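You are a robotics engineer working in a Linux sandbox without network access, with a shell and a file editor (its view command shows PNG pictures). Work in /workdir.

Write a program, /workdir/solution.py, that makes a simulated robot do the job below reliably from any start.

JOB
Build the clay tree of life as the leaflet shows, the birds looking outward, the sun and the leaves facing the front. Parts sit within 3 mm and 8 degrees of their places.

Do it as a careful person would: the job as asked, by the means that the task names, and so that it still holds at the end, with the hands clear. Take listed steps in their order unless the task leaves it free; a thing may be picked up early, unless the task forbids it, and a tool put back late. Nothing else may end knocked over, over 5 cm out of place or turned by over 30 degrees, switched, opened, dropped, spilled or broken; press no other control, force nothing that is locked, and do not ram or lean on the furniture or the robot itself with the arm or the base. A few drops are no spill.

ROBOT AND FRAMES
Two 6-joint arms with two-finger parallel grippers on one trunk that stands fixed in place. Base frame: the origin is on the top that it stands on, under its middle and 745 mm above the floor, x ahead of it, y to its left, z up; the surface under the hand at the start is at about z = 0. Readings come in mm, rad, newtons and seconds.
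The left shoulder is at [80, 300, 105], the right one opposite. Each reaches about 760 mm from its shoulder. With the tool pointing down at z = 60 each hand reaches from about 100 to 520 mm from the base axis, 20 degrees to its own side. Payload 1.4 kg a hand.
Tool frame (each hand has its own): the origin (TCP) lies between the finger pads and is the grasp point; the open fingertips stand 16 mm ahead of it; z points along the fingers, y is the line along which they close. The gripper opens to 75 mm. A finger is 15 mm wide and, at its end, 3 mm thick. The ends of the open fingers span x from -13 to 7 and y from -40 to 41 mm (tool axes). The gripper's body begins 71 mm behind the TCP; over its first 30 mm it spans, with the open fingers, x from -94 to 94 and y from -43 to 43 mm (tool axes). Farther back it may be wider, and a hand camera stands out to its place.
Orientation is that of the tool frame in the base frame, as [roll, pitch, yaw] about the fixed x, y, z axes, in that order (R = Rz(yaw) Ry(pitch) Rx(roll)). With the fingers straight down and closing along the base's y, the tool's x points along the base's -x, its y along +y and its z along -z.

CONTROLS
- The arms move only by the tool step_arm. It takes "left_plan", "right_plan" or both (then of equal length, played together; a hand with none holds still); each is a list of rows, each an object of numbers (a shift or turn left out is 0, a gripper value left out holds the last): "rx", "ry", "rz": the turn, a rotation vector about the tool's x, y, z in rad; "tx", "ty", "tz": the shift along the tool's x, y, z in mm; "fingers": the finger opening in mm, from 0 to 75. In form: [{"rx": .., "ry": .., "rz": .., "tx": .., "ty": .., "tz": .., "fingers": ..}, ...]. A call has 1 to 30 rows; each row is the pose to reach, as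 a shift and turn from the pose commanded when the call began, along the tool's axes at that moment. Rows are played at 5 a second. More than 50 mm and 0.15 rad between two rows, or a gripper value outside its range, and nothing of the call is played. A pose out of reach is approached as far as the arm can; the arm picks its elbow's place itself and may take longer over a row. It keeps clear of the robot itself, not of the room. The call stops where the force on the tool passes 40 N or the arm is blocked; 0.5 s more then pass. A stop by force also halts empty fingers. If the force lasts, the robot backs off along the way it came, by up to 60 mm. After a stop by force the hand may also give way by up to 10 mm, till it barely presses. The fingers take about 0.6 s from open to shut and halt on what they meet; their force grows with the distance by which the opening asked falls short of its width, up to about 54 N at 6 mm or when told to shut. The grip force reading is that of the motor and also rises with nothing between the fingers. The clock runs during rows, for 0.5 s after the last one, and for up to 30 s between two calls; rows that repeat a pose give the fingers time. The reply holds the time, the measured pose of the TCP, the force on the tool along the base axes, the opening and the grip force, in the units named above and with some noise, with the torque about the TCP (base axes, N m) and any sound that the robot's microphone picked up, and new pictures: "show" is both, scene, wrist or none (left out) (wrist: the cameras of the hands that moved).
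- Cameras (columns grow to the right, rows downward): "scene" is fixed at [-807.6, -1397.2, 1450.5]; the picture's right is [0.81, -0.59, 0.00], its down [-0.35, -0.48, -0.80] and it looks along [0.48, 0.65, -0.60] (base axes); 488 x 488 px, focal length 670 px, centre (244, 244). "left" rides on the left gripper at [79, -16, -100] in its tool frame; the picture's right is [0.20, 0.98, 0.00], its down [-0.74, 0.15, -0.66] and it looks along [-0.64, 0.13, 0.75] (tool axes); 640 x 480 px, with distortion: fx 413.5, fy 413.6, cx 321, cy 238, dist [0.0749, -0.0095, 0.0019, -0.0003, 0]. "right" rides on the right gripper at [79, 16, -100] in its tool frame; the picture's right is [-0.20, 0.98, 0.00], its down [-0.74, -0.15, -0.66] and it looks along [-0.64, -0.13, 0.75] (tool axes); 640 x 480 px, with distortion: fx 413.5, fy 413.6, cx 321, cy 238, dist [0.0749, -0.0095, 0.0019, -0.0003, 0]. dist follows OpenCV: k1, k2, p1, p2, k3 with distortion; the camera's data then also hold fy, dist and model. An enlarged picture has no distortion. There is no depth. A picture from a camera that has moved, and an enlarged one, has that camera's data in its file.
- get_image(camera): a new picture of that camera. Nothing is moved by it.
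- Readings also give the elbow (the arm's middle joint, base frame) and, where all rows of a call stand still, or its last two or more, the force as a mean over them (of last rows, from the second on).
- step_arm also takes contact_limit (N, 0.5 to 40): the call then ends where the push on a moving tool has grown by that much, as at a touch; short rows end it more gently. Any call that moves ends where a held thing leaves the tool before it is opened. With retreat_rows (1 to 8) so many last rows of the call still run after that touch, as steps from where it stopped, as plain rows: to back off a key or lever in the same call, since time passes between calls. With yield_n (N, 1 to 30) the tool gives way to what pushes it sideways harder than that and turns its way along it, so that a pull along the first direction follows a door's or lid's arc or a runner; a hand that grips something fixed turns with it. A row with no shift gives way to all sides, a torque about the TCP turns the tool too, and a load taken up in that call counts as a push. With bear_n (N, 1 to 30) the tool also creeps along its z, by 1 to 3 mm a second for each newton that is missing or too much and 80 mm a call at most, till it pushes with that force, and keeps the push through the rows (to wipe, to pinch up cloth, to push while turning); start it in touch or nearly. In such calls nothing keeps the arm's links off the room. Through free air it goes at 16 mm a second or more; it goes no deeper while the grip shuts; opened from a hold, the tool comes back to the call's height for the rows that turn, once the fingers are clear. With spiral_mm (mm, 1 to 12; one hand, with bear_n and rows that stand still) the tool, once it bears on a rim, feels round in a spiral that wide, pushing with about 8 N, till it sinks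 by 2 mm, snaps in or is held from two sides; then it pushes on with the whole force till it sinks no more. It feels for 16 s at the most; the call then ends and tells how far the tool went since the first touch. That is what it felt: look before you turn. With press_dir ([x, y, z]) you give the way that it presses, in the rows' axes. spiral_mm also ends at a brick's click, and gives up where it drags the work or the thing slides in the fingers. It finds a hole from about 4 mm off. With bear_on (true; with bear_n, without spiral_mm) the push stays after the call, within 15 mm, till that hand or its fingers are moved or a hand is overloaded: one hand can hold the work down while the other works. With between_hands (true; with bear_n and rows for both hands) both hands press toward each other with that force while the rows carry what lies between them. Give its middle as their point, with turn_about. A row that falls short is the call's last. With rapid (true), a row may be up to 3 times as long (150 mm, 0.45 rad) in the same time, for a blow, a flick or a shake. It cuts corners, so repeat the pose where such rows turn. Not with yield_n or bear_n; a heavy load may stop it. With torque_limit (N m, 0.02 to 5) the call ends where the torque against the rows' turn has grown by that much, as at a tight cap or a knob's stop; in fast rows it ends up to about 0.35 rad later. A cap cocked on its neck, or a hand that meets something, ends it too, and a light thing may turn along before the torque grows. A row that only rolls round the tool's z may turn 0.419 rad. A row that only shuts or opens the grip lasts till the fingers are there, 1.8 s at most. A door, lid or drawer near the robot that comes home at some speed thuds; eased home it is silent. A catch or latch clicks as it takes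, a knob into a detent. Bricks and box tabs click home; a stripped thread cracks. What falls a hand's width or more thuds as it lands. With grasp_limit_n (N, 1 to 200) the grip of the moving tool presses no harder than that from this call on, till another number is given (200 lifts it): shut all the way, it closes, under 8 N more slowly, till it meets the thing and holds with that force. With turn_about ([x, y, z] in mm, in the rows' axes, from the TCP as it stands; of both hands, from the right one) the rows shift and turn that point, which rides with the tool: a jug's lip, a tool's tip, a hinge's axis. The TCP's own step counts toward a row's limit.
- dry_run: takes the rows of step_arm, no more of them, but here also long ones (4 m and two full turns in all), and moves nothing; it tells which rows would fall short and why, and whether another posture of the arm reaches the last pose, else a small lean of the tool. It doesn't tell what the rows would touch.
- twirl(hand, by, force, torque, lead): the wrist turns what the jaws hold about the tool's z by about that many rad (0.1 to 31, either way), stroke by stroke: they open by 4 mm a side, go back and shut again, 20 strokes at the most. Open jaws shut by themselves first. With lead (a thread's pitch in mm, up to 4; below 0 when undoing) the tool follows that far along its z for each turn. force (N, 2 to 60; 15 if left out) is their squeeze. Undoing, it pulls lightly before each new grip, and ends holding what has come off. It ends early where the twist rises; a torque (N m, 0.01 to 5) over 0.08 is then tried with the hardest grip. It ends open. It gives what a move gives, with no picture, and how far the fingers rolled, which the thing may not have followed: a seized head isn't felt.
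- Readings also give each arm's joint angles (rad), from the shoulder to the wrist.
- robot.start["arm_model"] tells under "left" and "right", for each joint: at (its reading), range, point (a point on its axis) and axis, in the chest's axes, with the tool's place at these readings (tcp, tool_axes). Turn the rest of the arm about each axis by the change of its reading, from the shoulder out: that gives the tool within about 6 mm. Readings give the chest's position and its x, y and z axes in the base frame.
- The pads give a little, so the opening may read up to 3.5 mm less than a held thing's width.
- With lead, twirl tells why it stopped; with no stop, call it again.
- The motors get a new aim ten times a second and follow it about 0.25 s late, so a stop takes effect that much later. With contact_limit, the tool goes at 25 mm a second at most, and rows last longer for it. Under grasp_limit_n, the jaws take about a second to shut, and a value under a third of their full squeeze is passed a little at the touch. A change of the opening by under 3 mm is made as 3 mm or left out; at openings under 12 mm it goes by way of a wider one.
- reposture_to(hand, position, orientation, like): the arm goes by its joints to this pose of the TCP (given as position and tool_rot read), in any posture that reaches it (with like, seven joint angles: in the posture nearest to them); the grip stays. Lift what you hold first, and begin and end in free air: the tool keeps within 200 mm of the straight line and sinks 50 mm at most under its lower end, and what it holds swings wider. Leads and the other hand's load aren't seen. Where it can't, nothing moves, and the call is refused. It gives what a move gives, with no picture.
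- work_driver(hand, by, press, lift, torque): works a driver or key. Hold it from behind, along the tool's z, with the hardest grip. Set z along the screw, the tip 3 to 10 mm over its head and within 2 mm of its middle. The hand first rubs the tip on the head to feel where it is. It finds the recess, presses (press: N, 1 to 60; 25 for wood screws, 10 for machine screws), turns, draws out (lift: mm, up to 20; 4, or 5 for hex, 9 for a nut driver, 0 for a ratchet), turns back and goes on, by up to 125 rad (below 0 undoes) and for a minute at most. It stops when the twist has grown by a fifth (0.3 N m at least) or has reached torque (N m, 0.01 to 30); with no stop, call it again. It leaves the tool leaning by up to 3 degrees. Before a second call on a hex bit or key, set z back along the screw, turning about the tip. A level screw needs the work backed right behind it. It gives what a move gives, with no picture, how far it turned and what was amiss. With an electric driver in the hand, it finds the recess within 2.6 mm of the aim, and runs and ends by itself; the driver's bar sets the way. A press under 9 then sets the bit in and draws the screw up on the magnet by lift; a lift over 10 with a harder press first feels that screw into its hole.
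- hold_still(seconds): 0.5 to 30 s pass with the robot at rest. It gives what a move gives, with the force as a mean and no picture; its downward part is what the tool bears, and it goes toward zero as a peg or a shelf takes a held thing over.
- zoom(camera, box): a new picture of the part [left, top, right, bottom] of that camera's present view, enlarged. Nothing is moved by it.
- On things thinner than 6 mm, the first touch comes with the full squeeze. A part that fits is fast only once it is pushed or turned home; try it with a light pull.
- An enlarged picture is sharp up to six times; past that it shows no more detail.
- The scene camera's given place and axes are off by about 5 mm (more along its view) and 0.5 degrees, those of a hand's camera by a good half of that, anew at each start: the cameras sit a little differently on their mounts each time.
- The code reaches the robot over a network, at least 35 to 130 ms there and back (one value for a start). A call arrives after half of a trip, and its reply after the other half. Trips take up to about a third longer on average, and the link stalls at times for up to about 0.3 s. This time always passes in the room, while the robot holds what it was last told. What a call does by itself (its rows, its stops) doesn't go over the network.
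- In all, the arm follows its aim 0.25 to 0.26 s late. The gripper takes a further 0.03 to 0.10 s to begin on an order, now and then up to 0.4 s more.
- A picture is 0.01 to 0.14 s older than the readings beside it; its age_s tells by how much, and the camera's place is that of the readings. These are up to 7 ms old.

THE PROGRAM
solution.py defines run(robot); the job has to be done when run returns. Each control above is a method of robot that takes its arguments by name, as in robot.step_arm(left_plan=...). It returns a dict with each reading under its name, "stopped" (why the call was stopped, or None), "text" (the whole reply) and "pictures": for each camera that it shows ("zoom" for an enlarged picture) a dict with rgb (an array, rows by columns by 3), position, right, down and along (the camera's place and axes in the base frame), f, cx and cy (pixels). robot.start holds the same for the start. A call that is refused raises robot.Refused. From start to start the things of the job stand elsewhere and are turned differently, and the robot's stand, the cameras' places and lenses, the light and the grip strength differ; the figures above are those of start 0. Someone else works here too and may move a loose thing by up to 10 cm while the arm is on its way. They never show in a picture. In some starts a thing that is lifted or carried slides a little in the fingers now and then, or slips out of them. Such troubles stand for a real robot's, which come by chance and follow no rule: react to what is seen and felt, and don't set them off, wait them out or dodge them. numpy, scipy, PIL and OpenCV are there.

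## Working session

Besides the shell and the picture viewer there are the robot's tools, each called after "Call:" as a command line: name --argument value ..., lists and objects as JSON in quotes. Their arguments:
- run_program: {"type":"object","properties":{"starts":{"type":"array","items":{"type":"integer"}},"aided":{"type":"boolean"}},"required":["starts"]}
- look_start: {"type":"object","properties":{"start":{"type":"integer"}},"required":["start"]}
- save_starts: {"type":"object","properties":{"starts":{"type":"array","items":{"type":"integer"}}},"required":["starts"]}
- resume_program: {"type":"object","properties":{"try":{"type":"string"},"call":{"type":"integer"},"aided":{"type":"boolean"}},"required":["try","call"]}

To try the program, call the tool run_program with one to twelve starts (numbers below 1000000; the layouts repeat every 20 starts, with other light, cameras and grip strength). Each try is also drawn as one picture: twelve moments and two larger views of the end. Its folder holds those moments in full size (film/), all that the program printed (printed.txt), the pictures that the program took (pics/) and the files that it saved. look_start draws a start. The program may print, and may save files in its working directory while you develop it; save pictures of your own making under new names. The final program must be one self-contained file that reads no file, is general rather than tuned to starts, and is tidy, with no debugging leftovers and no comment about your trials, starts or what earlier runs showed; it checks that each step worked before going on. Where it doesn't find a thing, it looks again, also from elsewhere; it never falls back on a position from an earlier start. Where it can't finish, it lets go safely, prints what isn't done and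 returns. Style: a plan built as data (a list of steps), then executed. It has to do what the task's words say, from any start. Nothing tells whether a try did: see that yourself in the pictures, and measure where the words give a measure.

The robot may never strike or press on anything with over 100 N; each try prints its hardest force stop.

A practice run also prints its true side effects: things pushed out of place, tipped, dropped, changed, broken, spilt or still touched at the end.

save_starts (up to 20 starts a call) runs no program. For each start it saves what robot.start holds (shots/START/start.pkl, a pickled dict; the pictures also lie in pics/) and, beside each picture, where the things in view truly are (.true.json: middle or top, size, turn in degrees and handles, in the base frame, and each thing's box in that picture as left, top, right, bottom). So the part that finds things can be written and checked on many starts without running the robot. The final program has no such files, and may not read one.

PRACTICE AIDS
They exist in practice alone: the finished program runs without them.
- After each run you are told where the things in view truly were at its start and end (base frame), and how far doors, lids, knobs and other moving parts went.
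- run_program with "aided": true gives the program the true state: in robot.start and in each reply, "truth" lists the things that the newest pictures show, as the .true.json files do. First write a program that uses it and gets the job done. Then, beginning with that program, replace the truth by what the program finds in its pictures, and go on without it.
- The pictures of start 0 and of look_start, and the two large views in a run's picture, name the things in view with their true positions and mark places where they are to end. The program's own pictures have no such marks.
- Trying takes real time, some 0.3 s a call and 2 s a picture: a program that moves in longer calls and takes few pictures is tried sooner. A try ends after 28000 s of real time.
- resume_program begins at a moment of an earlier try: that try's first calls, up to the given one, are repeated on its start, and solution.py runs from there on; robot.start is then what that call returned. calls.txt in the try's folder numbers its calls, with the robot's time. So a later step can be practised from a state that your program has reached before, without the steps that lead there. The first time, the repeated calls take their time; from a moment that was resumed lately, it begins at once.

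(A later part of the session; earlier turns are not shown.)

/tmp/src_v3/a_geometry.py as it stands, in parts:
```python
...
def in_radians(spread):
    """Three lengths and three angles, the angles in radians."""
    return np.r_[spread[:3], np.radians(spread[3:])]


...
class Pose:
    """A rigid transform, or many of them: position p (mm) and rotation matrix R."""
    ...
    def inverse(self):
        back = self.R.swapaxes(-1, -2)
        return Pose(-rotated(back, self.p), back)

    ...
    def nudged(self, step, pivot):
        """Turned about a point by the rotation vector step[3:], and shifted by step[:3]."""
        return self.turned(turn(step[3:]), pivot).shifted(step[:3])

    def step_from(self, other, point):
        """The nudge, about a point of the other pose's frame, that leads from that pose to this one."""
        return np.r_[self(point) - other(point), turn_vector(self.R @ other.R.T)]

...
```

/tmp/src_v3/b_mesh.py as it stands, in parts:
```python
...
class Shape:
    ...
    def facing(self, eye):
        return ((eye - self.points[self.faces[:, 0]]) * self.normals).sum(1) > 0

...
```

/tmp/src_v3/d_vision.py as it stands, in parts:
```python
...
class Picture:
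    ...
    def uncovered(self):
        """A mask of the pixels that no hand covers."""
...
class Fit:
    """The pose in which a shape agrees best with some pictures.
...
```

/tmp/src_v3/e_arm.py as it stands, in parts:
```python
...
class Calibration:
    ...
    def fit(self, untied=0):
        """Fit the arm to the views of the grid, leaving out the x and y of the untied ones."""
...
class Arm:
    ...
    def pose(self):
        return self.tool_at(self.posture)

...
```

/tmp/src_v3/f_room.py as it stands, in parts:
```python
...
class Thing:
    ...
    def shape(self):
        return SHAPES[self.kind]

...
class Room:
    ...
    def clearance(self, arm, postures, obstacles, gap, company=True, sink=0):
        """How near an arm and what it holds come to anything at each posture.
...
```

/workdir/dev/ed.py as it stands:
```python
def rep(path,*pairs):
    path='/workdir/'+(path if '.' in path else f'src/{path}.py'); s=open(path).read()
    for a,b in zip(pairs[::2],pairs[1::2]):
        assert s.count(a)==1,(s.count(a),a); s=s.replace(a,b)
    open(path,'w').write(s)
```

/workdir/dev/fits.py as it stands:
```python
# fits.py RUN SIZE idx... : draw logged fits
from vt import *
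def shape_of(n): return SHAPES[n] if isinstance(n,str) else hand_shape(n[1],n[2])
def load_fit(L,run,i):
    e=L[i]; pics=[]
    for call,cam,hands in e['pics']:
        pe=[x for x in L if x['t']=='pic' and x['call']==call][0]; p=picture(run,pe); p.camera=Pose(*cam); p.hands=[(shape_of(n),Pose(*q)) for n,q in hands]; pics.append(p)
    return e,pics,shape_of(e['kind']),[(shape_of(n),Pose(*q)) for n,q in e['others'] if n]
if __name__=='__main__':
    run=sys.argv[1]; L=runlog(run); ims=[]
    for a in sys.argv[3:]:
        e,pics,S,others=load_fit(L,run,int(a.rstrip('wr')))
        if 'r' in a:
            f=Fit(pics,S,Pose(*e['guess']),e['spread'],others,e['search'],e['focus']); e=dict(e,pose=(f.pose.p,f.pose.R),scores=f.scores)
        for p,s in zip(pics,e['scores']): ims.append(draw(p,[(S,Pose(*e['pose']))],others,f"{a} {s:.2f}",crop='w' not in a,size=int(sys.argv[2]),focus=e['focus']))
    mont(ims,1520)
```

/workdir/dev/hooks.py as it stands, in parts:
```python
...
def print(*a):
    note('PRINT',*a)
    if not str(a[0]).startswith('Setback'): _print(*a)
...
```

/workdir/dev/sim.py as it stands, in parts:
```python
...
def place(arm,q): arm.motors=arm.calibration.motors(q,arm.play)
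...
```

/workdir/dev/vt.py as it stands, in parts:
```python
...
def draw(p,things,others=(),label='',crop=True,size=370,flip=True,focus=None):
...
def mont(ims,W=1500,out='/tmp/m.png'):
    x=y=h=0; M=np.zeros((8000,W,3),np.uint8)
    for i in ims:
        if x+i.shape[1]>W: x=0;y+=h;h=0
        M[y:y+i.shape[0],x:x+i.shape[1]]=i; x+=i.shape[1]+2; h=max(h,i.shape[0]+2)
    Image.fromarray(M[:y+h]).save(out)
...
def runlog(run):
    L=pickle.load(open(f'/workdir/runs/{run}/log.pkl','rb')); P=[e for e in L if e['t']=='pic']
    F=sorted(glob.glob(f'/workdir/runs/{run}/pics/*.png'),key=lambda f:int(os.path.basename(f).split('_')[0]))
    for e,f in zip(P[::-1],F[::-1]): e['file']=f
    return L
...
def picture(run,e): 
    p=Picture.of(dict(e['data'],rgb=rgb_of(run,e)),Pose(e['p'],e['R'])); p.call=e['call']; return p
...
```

View /tmp/m.png

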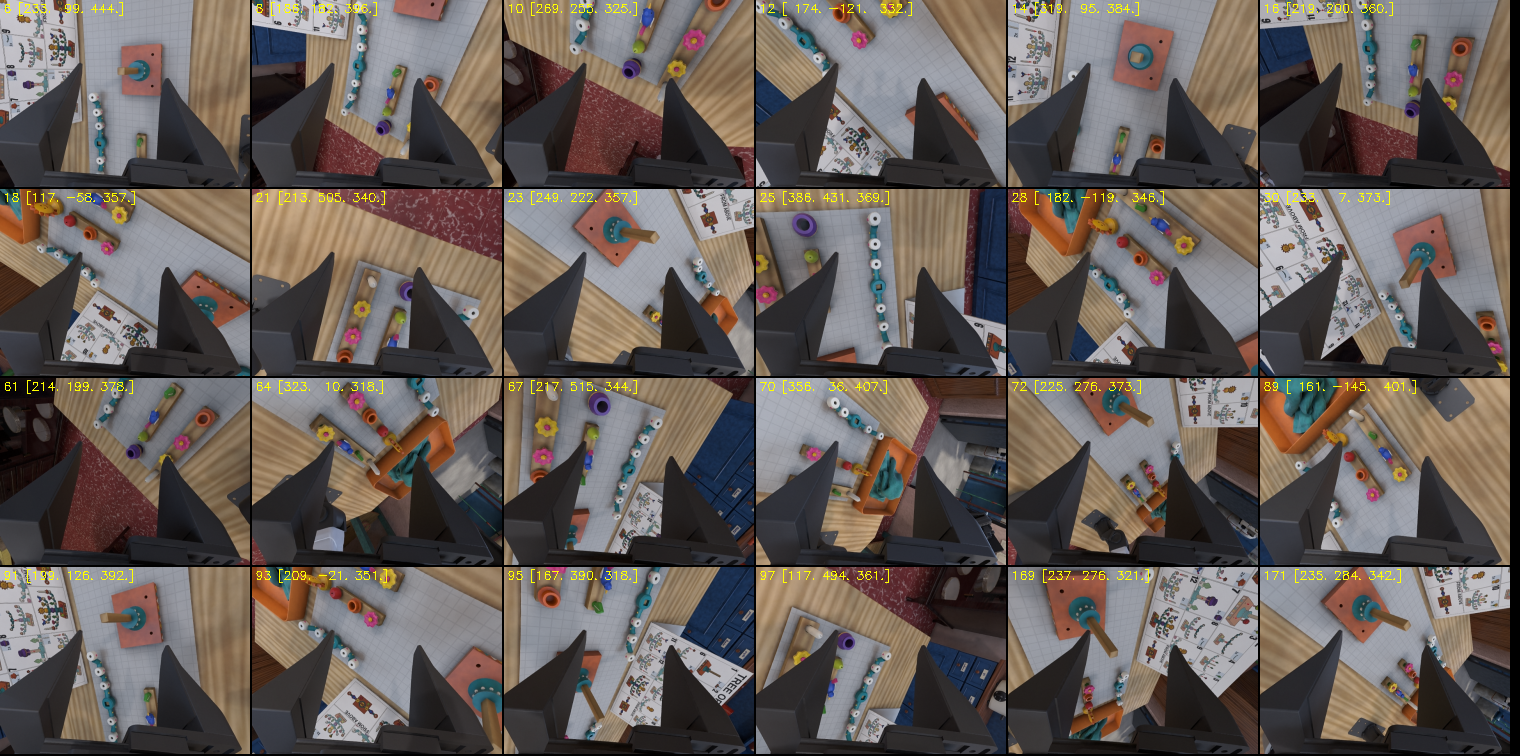

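```bash
cd /workdir/dev; cat > /tmp/t.py <<'EOF'
from fits import *
import resource
for r,i in (('019_start43',94),('019_start43',28),('019_start40',100),('019_start44',26)):
    L=runlog(r); e,pics,S,o=load_fit(L,r,i); print(r,pics[0].uncovered.mean())
EOF
./py /tmp/t.py; cd ..; for x in "47 140 161" "48 225 262" "50 655 680" "51 725 750" "40 505 530"; do set -- $x; echo "=== $1"; awk -v a=$2 -v b=$3 '{n=substr($1,2)+0} n>=a&&n<=b' runs/019_start$1/log.txt | grep -v "found\|built\|STATE" | cut -c1-170 | head -42; done
```

```text
019_start43 0.13766276041666667
019_start43 0.6347428385416667
019_start40 0.12944986979166667
019_start44 0.6287109375
=== 47
[140]  fit#180 long bough 0.72 d [-0.8 -1.1 0.5] [-0.1 0.3 -0.1]
[141]   inch left off [0.6 2.3 1.5] deg 0.68 F [-0.7 0.  0.4]
[142]   inch left off [-1.2 -0.1 -3.7] deg 0.43 F [-0.6 0.5 -2.2]
[143]   inch left off [-0.3 0.3 -0.6] deg 0.14 F [0.  0.5 -1. ]
[144]   fingers 0 gap 35.20 force 16.90
[145]   fingers None gap 35.20 force 16.70
[146]   inch left off [0.2 0.5 2. ] deg 0.30 F [-2.3 -1.4 -3.5]
[147]  fit#182 long bough 0.67 d [0.2 0.4 -0.7] [-0. -0.2 0.1]
[147]  HOLD moved [0.7 0.2 0.3] [-0.1 -0.1 0.1] gap 35.20
[148]   sweep right 10 off [-0.1 0.4 6.4]
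[149]  fit#184 trunk 0.65 d [2.9 -0.5 0.4] [-0.3 0.1 -0. ]
[149]  TREE trunk [333.1 96.3 -0. ] 0.23 offsets [0. 0. 0.] [-1.6 0.6 -0.8] chi 0
[150]   sweep left 8 off [-2.7 -1.2 4. ]
[152]  fit#187 trunk 0.71 d [0.1 -0.6 0. ] [-0.2 -0.2 -0. ]
[152]  fit#188 trunk 0.76 d [-0.4 -2.7 1. ] [0. -0. -0.3]
[152]  TREE trunk [333.1 96.2 -0. ] 0.16 offsets [0.2 1.3 -1.2] [-1.5 0.5 -0.8] chi 0/0
[153]   sweep left 10 off [-2.  0.8 -0.2]
[153]  watcher at [-195. -168.5 114.5] own [-53.6 128.6 47.7]
[155]  fit#191 trunk 0.70 d [0.5 -0.4 -0.7] [-0.2 -0.1 0.1]
[155]  fit#192 trunk 0.83 d [1.1 -0. -0.2] [-0.  0.1 0. ]
[155]  TREE trunk [333.2 96.2 -0. ] 0.17 offsets [-0.8 1. -1.3] [-1.3 0.6 -0.4] chi 0/0
[157]  fit#195 long bough 0.09 d [-0.3 0.  0.3] [0.5 -0.2 0.2]
[157]  fit#196 long bough 0.20 d [-0.1 2.5 -3.6] [0.8 0.6 0.2]
[157]  fit#197 long bough 0.21 d [-0.3 2.2 -3.7] [0.8 0.3 -0.3]
[157]  fit#198 long bough 0.10 d [0.9 1. -1.6] [-0.4 -0.5 -0.5]
[157]  fit#199 long bough 0.16 d [4.5 2.8 3.1] [1.9 0.7 -1.2]
[157]  fit#200 long bough 0.09 d [0.6 1.9 -3.4] [-0.1 0.4 -0.4]
[157]  fit#201 long bough 0.13 d [-0.8 0.5 -1.7] [-1.2 -0.5 -0.3]
[157]  fit#202 long bough 0.07 d [-0.3 2.5 -4. ] [-0.7 -0.  0.2]
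[157]  fit#203 long bough 0.11 d [0.9 -0.7 1.4] [2.1 -0.4 -1.2]
[157]  fit#204 trunk 0.81 d [-0.1 0.2 0.4] [-0. 0. -0.]
[157]  fit#205 trunk 0.61 d [-2.4 -2.1 0.5] [-0.1 -0.1 0. ]
[157]  fit#206 long bough 0.17 d [-0.1 0.4 -0.2] [0.1 0.3 0.1]
[157]  fit#207 long bough 0.14 d [1.5 -3.1 -0.2] [0.3 0.1 0.8]
[157] PRINT Setback: the long bough is not to be seen at its seat.
=== 48
[225]  fit#296 leaf 0.59 d [-0.2 -0.4 -0.7] [0.7 -0.5 0.8]
[225]  fit#297 peg rack 0.53 d [1.4 0.9 0.4] [0.1 0. -0. ]
[225]  fit#298 peg rack 0.53 d [1.5 0.9 0.3] [0.1 -0. -0. ]
[225]  fit#299 peg rack 0.63 d [1.8 -0.5 0.9] [0.2 0.2 -0. ]
[225]  fit#300 leaf 0.69 d [-0.4 1.1 0.5] [-0.2 2.2 -1. ]
[225]  SIGHT xy [0.4 2.4] over 11.82 lean [-0.2 -0.2] yaw 0.30 offsets [-1. -0.4 0.1] [-1.6 -0.3 -0.6] gap 7.10 chi 1/0/0/1
[226]   inch right off [-0.6 0.3 -0.2] deg 0.08 F [1.3 0.3 1.7]
[228]  fit#303 leaf 0.59 d [-0. -0.6 -0.7] [0.8 -0.1 -0.5]
[228]  fit#304 peg rack 0.63 d [0.4 -0.3 1. ] [0.1 -0. -0. ]
[228]  fit#305 peg rack 0.71 d [-0.3 0.2 -0.1] [0.  0.2 -0. ]
[228]  fit#306 leaf 0.64 d [-0.9 1.2 0.7] [0.1 0.8 -0.7]
[228]  SIGHT xy [0.4 0.1] over 2.89 lean [-0.4 -0. ] yaw -0.30 offsets [-1.2 0. -0.1] [-1.5 -0.4 -0.5] gap 7.10 chi 1/0/0/1
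[229]   inch right off [0.6 0. -0.2] deg 0.09 F [-1.5 0.1 -1.1]
[231]  fit#309 leaf 0.54 d [-0. -0.3 -0.4] [0.4 -0.2 0.1]
[231]  fit#310 leaf 0.54 d [-0. -0.3 -0.4] [0.4 -0.2 0.1]
[231]  fit#311 leaf 0.54 d [-0. -0.3 -0.4] [0.4 -0.2 0.1]
[231]  fit#312 leaf 0.39 d [0.1 -3.7 1.7] [-0.6 -0.5 0.4]
[231]  fit#313 leaf 0.37 d [-0.8 -0.4 -0.2] [0.1 -0.3 -0.7]
[231]  fit#314 leaf 0.17 d [0.7 -0.4 0.2] [-0. -0.4 -0.2]
[231]  fit#315 leaf 0.28 d [-0.3 3.7 -1.2] [-0.2 -0.  0.3]
[231]  fit#316 leaf 0.17 d [1.2 -1.4 0.2] [-0.1 -0.9 -0.9]
[231]  fit#317 leaf 0.08 d [0.8 -1.7 0.5] [-0. -0.1 -0.1]
[231]  fit#318 peg rack 0.85 d [0.1 0.2 0.9] [0.1 0.1 -0. ]
[231]  fit#319 peg rack 0.78 d [0.2 -0.3 -0.2] [-0.1 0.1 0. ]
[231]  fit#320 leaf 0.67 d [-0.2 0.5 -0.2] [0.4 0.9 -0.9]
[231]  SIGHT xy [-1.3 0.7] over -7.33 lean [-0.1 0.1] yaw -0.05 offsets [-1.2 0.1 -0.2] [-1.5 -0.4 -0.5] gap 7.10 chi 1/0/0/1
[232]   inch right off [0.2 1.2 0. ] deg 0.29 F [-0.3 0.2 -0.4]
[234]   inch right off [0.4 -0.3 -0.8] deg 0.14 F [-0.4 0. -0.3]
[236]  fit#323 leaf 0.55 d [-0.1 0.1 0.2] [0.8 -0.2 0.3]
[236]  fit#324 leaf 0.55 d [-0.1 0.1 0.2] [0.8 -0.2 0.3]
[236]  fit#325 leaf 0.55 d [-0.1 0.1 0.2] [0.8 -0.2 0.3]
[236]  fit#326 peg rack 0.00 d [0. 0. 0.] [0. 0. 0.]
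[236]  fit#327 peg rack 0.00 d [0. 0. 0.] [0. 0. 0.]
[236]  fit#328 peg rack 0.00 d [0. 0. 0.] [0. 0. 0.]
[236]  fit#329 peg rack 0.00 d [0. 0. 0.] [0. 0. 0.]
[236]  fit#330 leaf 0.72 d [1.6 -1.3 -0.3] [-0.  0.7 -1. ]
[236]  CHECK xy [-0. 0.] over 0.75 lean [-0.  0.3] yaw -0.03 offsets [-0.9 0.1 -0.2] [-1.8 -0.2 -0.7] gap 22.10 chi 0/0
[236] STEP right leaf
[236] TAKE leaf [266.7 -284.8  16.8] right yaw -90 -> 88 pitch 25 roll 0 cost 3.88
[238] text step_arm ["left hand out of reach, approached as far as the arm can: row 8 (row 8: the arm can't take that pose from this posture; short by 5.0 mm and 0.017 ra
[239] PRINT Setback: the left arm stopped: out of reach.
[240]   fingers None gap 75.00 force 0.10
=== 50
[655]   sweep right 21 off [-2.7 0.7 2.2]
[657]   sweep left 36 off [-0. -0.3 4.1]
[658]  fit#1047 bird 0.71 d [0.2 -0.4 -1. ] [0.4 0.7 -0.4]
[659]   inch left off [1.  2.8 -4.4] deg 0.78 F [0.1 -0.3 -0.5]
[660]   inch left off [-0.1 -0.4 -2.6] deg 0.26 F [-1.8 4.3 -1.8]
[661]   inch left off [1.4 -0.7 0.1] deg 0.23 F [-0.1 -2.1 0.8]
[662]   fingers 0 gap 19.80 force 16.90
[663]   fingers None gap 19.80 force 16.90
[665]   inch left off [-0.2 0.2 -0.8] deg 0.11 F [-2.  1.2 -1.6]
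[666]  fit#1049 bird 0.22 d [0.5 -1.2 1.9] [0.7 0.6 0.5]
[666]  fit#1050 bird 0.22 d [0.3 -1.2 1.9] [0.7 1. 0.4]
[666]  fit#1051 bird 0.16 d [2.5 -1.8 2.1] [0.3 -0.2 0. ]
[666]  fit#1052 bird 0.17 d [0.2 0.7 0.9] [-0.3 0.7 -0.4]
[666]  fit#1053 bird 0.13 d [0.8 1.8 -2.2] [-0.1 -0.2 -0.1]
[666]  fit#1054 bird 0.21 d [1.1 -2.4 3.1] [-0.4 -0.2 -0.2]
[666]  fit#1055 bird 0.15 d [2.6 1.7 -2.6] [0.4 -0.2 0.9]
[666]  fit#1056 bird 0.10 d [1.4 -1.2 2.9] [0.9 0.3 0.4]
[666] PRINT Setback: the bird is not to be seen in the hand.
[667]   fingers None gap 19.80 force 16.70
[668]   fingers None gap 74.60 force 0.00
[670]   sweep left 39 off [1.1 0.8 -1.6]
[671]   sweep right 1 off [-1.7 -0.5 -0.1]
[672]   sweep right 24 off [-0.3 1. -0.4]
[674]   sweep right 14 off [-1.7 -0.9 -0.4]
[676]   sweep right 19 off [-0.5 1.7 0.3]
[678]   sweep right 12 off [-2.6 0.4 -0.3]
[680]   sweep right 15 off [-3.3 -1.  1.7]
=== 51
[726]  fit#1189 bird 0.49 d [0.2 -1. -0.3] [-0.5 0.  0.2]
[726]  fit#1190 bird 0.49 d [0.2 -1. -0.3] [-0.5 0.  0.2]
[726]  fit#1191 bird 0.49 d [0.2 -1. -0.3] [-0.5 0.  0.2]
[726]  fit#1192 bird 0.25 d [-0.4 -0.5 1.5] [-0.9 1.  0.5]
[726]  fit#1193 bird 0.26 d [0.9 -0.5 -2.6] [1.3 -1.2 1.6]
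[726]  fit#1194 bird 0.17 d [-0.8 -2.4 1. ] [0. 1.6 0.8]
[726]  fit#1195 bird 0.11 d [1.3 1.7 -2.7] [-0.7 0.8 0. ]
[726]  fit#1196 bird 0.15 d [-0.8 -2.8 2.3] [-0.6 0.9 0.8]
[726]  fit#1197 bird 0.09 d [0.1 -1.3 0.6] [0.6 -0.1 -0.1]
[726]  fit#1198 short bough 0.85 d [-0.6 0.7 -0.2] [0.1 -0. -0.9]
[726]  fit#1199 short bough 0.76 d [-0.6 -0.1 0.1] [0.1 0.3 -0.3]
[726]  fit#1200 bird 0.79 d [1.7 0.5 -0.5] [-0.1 0. -0.9]
[726]  SIGHT xy [-0.1 0.4] over -9.42 lean [0.1 0.3] yaw 0.24 offsets [1.4 -0.9 -0.3] [-1.4 0.6 1.1] gap 19.80 chi 0/0/0/1
[728]  fit#1203 trunk 0.00 d [0. 0. 0.] [0. 0. 0.]
[728]  fit#1204 trunk 0.00 d [0. 0. 0.] [0. 0. 0.]
[728]  fit#1205 trunk 0.00 d [0. 0. 0.] [0. 0. 0.]
[728]  fit#1206 trunk 0.00 d [0. 0. 0.] [0. 0. 0.]
[728]  fit#1207 short bough 0.82 d [0.6 0.4 -0.4] [-0.1 0.2 0.2]
[728]  fit#1208 short bough 0.80 d [0.2 0.2 0.1] [0.1 0.1 -0.2]
[728]  TREE yaw -0.14 at [ 0.2 -0. 122. ] lean [0.3 -0.3] trunk [332.7 95.2 -0. ] -0.17 offsets [1.4 -0.9 -0.3] [-1.5 0.6 1.1] chi 0/0
[729]   inch left off [0. -0.4 -0. ] deg 0.10 F [0.2 0.6 -0.6]
[731]   inch left off [-1.4 -0.1 -1.2] deg 0.32 F [-0.6 -0.6 1.2]
[733]  fit#1211 bird 0.67 d [0.6 -0.5 -0.4] [-0.6 -0.3 0.3]
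[733]  fit#1212 short bough 0.72 d [-0.1 0.3 0.4] [-0.1 0. -0.4]
[733]  fit#1213 short bough 0.73 d [-0.4 -0.6 0. ] [0.1 0.3 -0.4]
[733]  fit#1214 bird 0.81 d [1.9 1. -0.6] [-0.  0.1 -0.3]
[733]  CHECK xy [0. 0.2] over -0.13 lean [-0.2 0.6] yaw 0.06 offsets [1.3 -1. -0.3] [-1.5 0.7 1.2] gap 34.70 chi 0/0/0/0
[733] STEP left candle
[733] TAKE candle [245.5 461.1  1.1] left yaw 5 -> -59 pitch 40 roll 0 cost 3.65
[734]   fingers 28.00 gap 27.90 force 0.00
[736]   sweep left 30 off [-1. -1.5 -3.4]
[737]  fit#1216 candle 0.91 d [0.5 0.4 -1.3] [-0.1 0. -3. ]
[738]   inch left off [0.4 -0.1 0.8] deg 0.43 F [-0.5 1.6 -0.1]
[739]   inch left off [-0.4 -0.3 -0.5] deg 0.22 F [-0.2 0.5 -0.8]
[740]   fingers 0 gap 13.30 force 15.80
[741]   fingers None gap 13.30 force 15.90
[742]   inch left off [-0.1 0.2 -0.7] deg 0.29 F [-0.1 0.4 -0.7]
[743]  fit#1218 candle 0.66 d [0.6 -0.4 0.2] [-0.5 -0.7 -0. ]
[743]  HOLD moved [-0.2 -0. -0.1] [0.4 -0. -0.4] gap 13.30
[744]   sweep right 11 off [1.4 -2.5 2.9]
[745]  fit#1220 trunk 0.00 d [0. 0. 0.] [0. 0. 0.]
[745]  fit#1221 trunk 0.00 d [0. 0. 0.] [0. 0. 0.]
=== 40
[506]   inch left off [0.9 0.4 -0.3] deg 0.06 F [0.1 -0.3 -0.1]
[508]  fit#665 holder 0.82 d [-0.  0.6 0.1] [0. -0.1 1.4]
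[508]  fit#666 long bough 0.67 d [0.2 -0.4 -0.5] [-0.2 0.1 0.7]
[508]  fit#667 long bough 0.54 d [-0.  0. -0.2] [-0.2 -0.1 -0.1]
[508]  fit#668 long bough 0.53 d [-0.  0. -0.2] [-0.2 -0.1 -0.1]
[508]  fit#669 holder 0.79 d [0.4 0.6 -0.2] [0.2 -0.3 1.1]
[508]  CHECK xy [0. 0.2] over 0.06 lean [-0.2 -0.2] yaw -0.00 offsets [-1.  0.1 -0.7] [-0.7 0.7 0.5] gap 38.10 chi 0/1/0/0
[508] STEP right holder
[508] TAKE holder [330.6 -225.2  15.8] right yaw 73 -> 75 pitch 25 roll 0 cost 1.82
[509]   fingers 38.50 gap 38.10 force 0.10
[511]   sweep right 27 off [0.6 -0.7 -0.7]
[512]  fit#671 holder 0.89 d [-1.3 0.2 0.5] [0. -0.2 1.6]
[513]   inch right off [1.9 0.9 4.1] deg 0.63 F [-1.2 -1.2 -0.7]
[514]   inch right off [-1.3 -0.2 -0.1] deg 0.34 F [1.  0.3 -0.1]
[515]   inch right off [2.3 0. 1.1] deg 0.26 F [-0.2 0. -0.2]
[516]   inch right off [1.4 1.1 -0.6] deg 0.49 F [0.9 0.4 -0.4]
[517]   inch right off [0.2 0.3 -0.8] deg 0.12 F [-1.2 -0.6 -1. ]
[518]   fingers 0 gap 22.40 force 15.90
[519]   fingers None gap 22.40 force 16.60
[520]   inch right off [-0.8 -1.1 -0.5] deg 0.45 F [-0.3 0.7 -0.6]
[521]  fit#673 holder 0.78 d [-0.3 0. -0.9] [-0.3 -0.3 1. ]
[521]  HOLD moved [0.5 0.5 0.6] [0.3 0.1 -0.2] gap 22.40
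[522]   sweep left 20 off [-0.9 2.1 0.2]
[523]  fit#675 trunk 0.94 d [2.3 0.9 -0. ] [0. 0.2 0.3]
[523]  fit#676 long bough 0.83 d [0.7 0.3 -0.5] [0.1 0.1 0.2]
[523]  TREE yaw 0.74 at [-0.2 0.2 59.9] lean [-0.1 0.1] trunk [331.7 95.1 -0. ] -0.12 offsets [0. 0. 0.] [-1.9 -0.6 0. ] chi 0/0
[524]   sweep right 4 off [-0.8 -0.1 -0.1]
[526]  fit#679 trunk 0.95 d [0.9 -0. -0.3] [-0.  0.  0.1]
[526]  fit#680 trunk 0.79 d [-0.6 0.9 0.7] [0. -0.1 0.2]
[526]  fit#681 long bough 0.80 d [-0.1 -0. -0.2] [-0.1 0. -0.2]
[526]  fit#682 long bough 0.50 d [-0.1 0.7 -0. ] [0.3 -0.  0.1]
[526]  fit#683 long bough 0.50 d [-0.1 0.7 -0. ] [0.3 -0.  0.1]
[526]  TREE yaw 0.71 at [-0.2 0.2 59.9] lean [-0.1 -0.1] trunk [331.7 95.1 -0. ] -0.03 offsets [0.3 -0.3 -0.3] [-2.1 -0.5 -0.1] chi 0/0/0/0
[527] text step_arm ['heard: thud', 'stopped in row 5 (right hand): the held thing left the tool; the commanded pose is now the measured one']
[528] PRINT Setback: the right arm stopped: stopped in row 5 (right hand): the held thing left the tool; the commanded pose is now the measured one.
[529]   fingers None gap 75.10 force 0.20
[530]   fingers None gap 0.00 force 18.70
```

```bash
cd /workdir/dev; ./py fits.py 019_start47 500 195w 206w 192w; cp /tmp/m.png /tmp/a.png; ./py fits.py 019_start50 500 1047w 1049w; ./py -c "
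from vt import *
mont([np.array(Image.open(f)) for f in ('/tmp/a.png','/tmp/m.png')],1520)"; cd ..; grep "long bough" runs/019_start47/truth.txt | tail -5; grep bird runs/019_start50/truth.txt | awk '{n=substr($1,2)+0} n>650&&n<700' | head -5;  grep holder runs/019_start40/truth.txt | tail -6; grep "TREE yaw\|STEP\|built long\|built short\|built.*candle\|PRINT" runs/019_start48/log.txt | cut -c1-60 | awk '/TREE/{printf " %s",$4;next}{printf "\n%s",$0}'
```

```text
[1] long bough ((460.0, 315.0, 35.0), -90.0, 0)
[144] long bough ((459.0, 315.0, 35.0), -90.0, 0)
[146] long bough ((459.0, 315.0, 65.0), -90.0, 0)
[150] long bough ((427.0, 207.0, 166.0), -96.0, 5)
[153] long bough ((330.0, 95.0, 204.0), -98.0, 1)
[651] clay bird ((333.0, 189.0, 187.0), 90.0, 0)
[662] clay bird ((248.0, -225.0, 38.0), -86.0, 9)
[664] clay bird ((248.0, -227.0, 61.0), -86.0, 9)
[665] clay bird ((333.0, 189.0, 187.0), 90.0, 0)
[665] clay bird ((248.0, -225.0, 66.0), -86.0, 9)
[518] candle holder ((331.0, -225.0, 29.0), -86.0, 0)
[520] candle holder ((329.0, -226.0, 57.0), -86.0, 0)
[521] candle holder ((330.0, 244.0, 123.0), -88.0, 0)
[524] candle holder ((345.0, -194.0, 102.0), -85.0, 5)
[527] candle holder ((365.0, -123.0, 27.0), 19.0, 108)
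[528] candle holder ((330.0, 244.0, 123.0), -88.0, 0)

[60] STEP pear
[93] STEP apple
[125] STEP long bough
[170] STEP left leaf 0.31 0.07 0.07
[210] STEP right leaf
[236] STEP right leaf
[239] PRINT Setback: the left arm stopped: out of reach.
[241] STEP right leaf -1.45 -1.23 -1.37
[272] STEP left pink flower -2.92 -2.90 -3.00 -2.81 -0.29
[315] STEP right pink flower -0.46 -0.65 -0.39 -1.57 -1.84 -1.59 -1.22
[371] STEP left holder -2.25 -2.24 -2.18 -0.05
[404] STEP right holder 0.02 -0.01 -0.11 -0.94 -0.35
[456] STEP bead
[493] STEP short bough
[548] STEP sun
[566] STEP sun
[607] STEP left yellow flower 0.44 0.41 0.37
[645] STEP right yellow flower 0.83 0.83 0.79
[679] STEP left bird 0.10 0.12 0.28 -0.54
[716] STEP right bird -0.77 -0.74 -0.61 -2.02 -1.48 -0.41
[771] STEP left candle -0.55 -0.76 -0.21 0.13
[820] STEP right candle 0.72 0.67 0.32 -0.13
[884]   built long bough [0.1 -0.2 -0.1] tilt 0.00 yaw -0.85
[884]   built short bough [-0. -0.1 0.1] tilt 0.00 yaw -1.29
[884]   built left candle [0. -0.2 -0.1] tilt 0.07 yaw 0.00 
[884]   built right candle [0.1 -0.2 -0. ] tilt 0.24 yaw -0.
[884] STEP right bird -1.68 -2.02 -1.63 -0.78 -0.75
[933] STEP right candle -1.67 -1.81 -1.36 -1.20 -0.86
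[1004]   built long bough [0.2 -0.2 -0.2] tilt 0.00 yaw -0.7
[1004]   built short bough [0.1 -0.1 0. ] tilt 0.00 yaw -0.0
[1004]   built left candle [0. -0.2 -0.1] tilt 0.07 yaw -0.0
[1004]   built right candle [0.1 0.4 0. ] tilt 0.04 yaw 0.00
[1004] PRINT left to do: []
```

View /tmp/m.png

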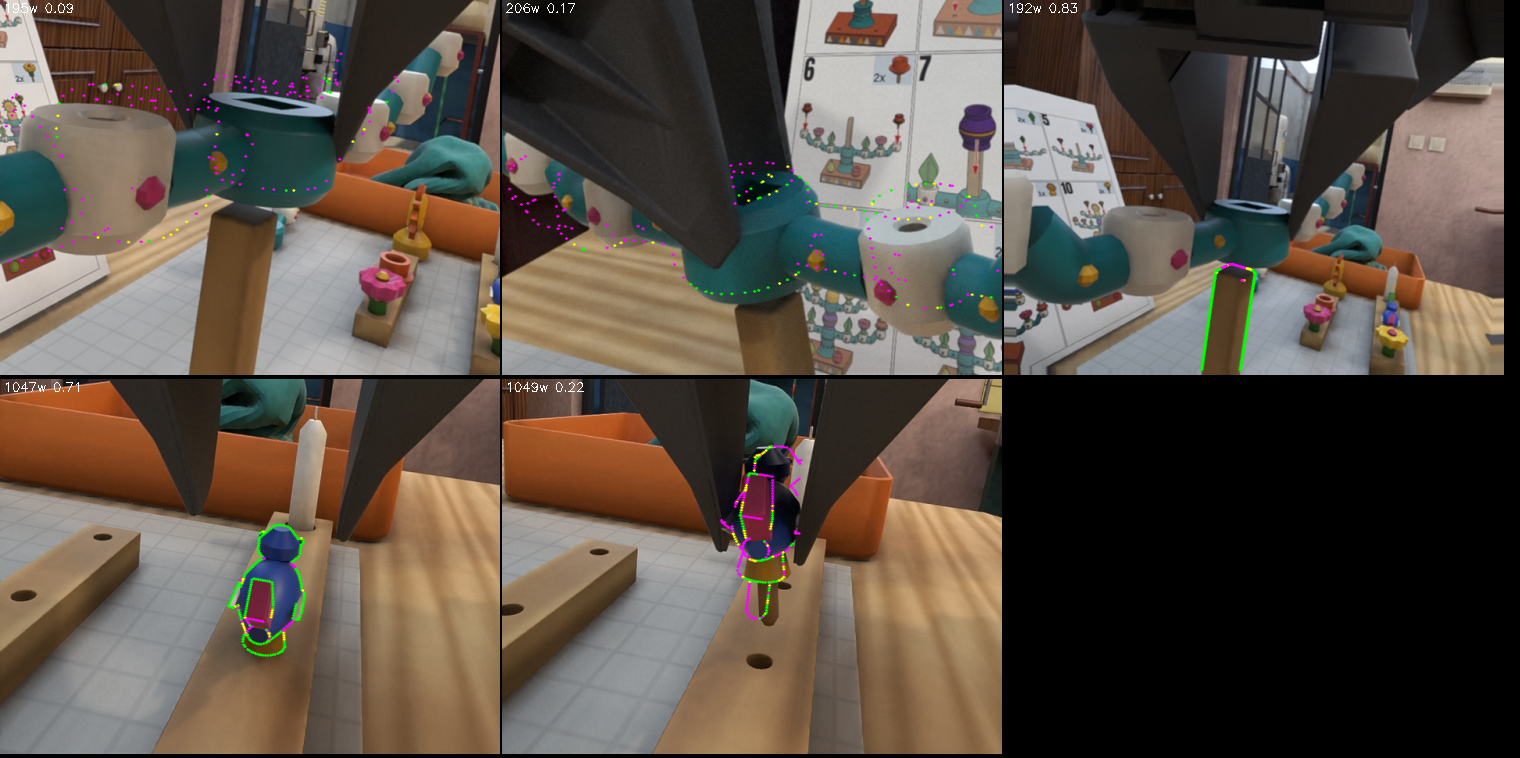

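```bash
cd /workdir/dev; cat > /tmp/e.py <<'EOF'
from ed import rep
rep('d_vision',
"""        self.rgb = (rgb * (grey.mean() / grey)).astype(np.float32)
""","""        self.raw, self.balance = rgb, (grey.mean() / grey).astype(np.float32)
""",
"""        self.blurred, self.hands = {}, []     # hands: the (shape, pose in the camera's frame) that hide part of the view
""","""        self.hands = []     # the (shape, pose in the camera's frame) that hide part of the view
""",
"""    def taken_from(self, camera):
""","""    @property
    def rgb(self):
        return self.raw * self.balance

    def taken_from(self, camera):
""",
"""            corners = place(shape.points)[shape.faces]
""","""            corners = place(shape.points)[shape.faces[shape.facing(place.inverse().p)]]
""",
"""    def sample(self, uv, blur):
        if blur not in self.blurred:
            self.blurred[blur] = cv2.GaussianBlur(self.rgb, (0, 0), blur)
        return cv2.remap(self.blurred[blur], (uv - .5).astype(np.float32), None, cv2.INTER_LINEAR,
""","""    @lru_cache(12)
    def blurred(self, blur):
        return cv2.GaussianBlur(self.rgb, (0, 0), blur)

    def sample(self, uv, blur):
        return cv2.remap(self.blurred(blur), (uv - .5).astype(np.float32), None, cv2.INTER_LINEAR,
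""",
"""    return fits[np.argmax([fit.score * (1 - .03 * k) for k, fit in enumerate(fits)])]
""","""    return fits[np.argmax([fit.score * (1 - .03 * k) for k, fit in enumerate(fits)])]


def hunt(pictures, shape, pose, others=(), rounds=30):
    \"\"\"The best fit of a thing that may have turned a good deal: from poses strewn round the best one so far.\"\"\"
    chance, spread, fits = np.random.default_rng(0), np.array([3, 3, 3, 8, 8, 8]), []
    for k in range(rounds):
        best = max(fits, key=lambda fit: fit.score).pose if k % 3 else pose
        guess = best.nudged(chance.normal(0, bool(k), 6) * in_radians(spread) * [0, 0, 0, 1, 1, 1], best(shape.middle))
        fits.append(Fit(pictures, shape, guess, spread, others, 7, (shape.middle, np.inf)))
    return max(fits, key=lambda fit: fit.score)
""")
rep('d_zgrid',"""    soft = cv2.GaussianBlur(picture.rgb, (0, 0), 1.2)
""","""    soft = picture.blurred(1.2)
""")
rep('f_room',"""        postures = np.atleast_2d(postures)
        centres""","""        postures = np.atleast_2d(postures)
        if len(postures) > 60:
            return np.concatenate([self.clearance(arm, some, obstacles, gap, company, sink)
                                   for some in np.array_split(postures, 2)])
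        centres""")
EOF
./py /tmp/e.py; cat > /tmp/t.py <<'EOF'
from fits import *
ims=[]
for r,I in (('019_start47',(195,206,182)),('019_start50',(1049,)),('019_start51',(1189,)),('019_start48',(309,))):
    L=runlog(r)
    for i in I:
        e,pics,S,o=load_fit(L,r,i); t=time.time(); g=Pose(*e['guess']); f=hunt(pics,S,g,o); d=f.pose.step_from(g,S.middle)
        print(r,i,round(e['score'],2),round(f.score,2),d[:3],np.degrees(d[3:]),round(time.time()-t,1),pics[0].uncovered.mean()); ims.append(draw(pics[0],[(S,f.pose)],o,f'{f.score:.2f}',size=370))
mont(ims,1520)
r='019_start43'; L=runlog(r); print(load_fit(L,r,94)[1][0].uncovered.mean())
EOF
./py /tmp/t.py
```

```text
019_start47 195 0.09 0.51 [ 0.34 -0.76 -4.23] [-0.01  0.05 -7.76] 8.7 0.8785319010416667
019_start47 206 0.17 0.62 [ 0.44 -1.95 -2.65] [-0.12  0.11 -8.36] 5.7 0.9775911458333333
019_start47 182 0.67 0.67 [ 0.08  0.45 -0.67] [-0.02 -0.22  0.08] 7.2 0.7058984375
019_start50 1049 0.22 0.46 [ 1.34 -2.68  1.21] [1.99 9.27 3.66] 3.5 0.8446875
019_start51 1189 0.49 0.49 [ 0.18 -0.94 -0.36] [-0.55  0.04  0.21] 4.3 0.87119140625
019_start48 309 0.54 0.56 [-0.59 -1.44 -1.77] [ 1.37 -1.94 -2.46] 2.7 0.8444368489583334
0.6545572916666667
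```

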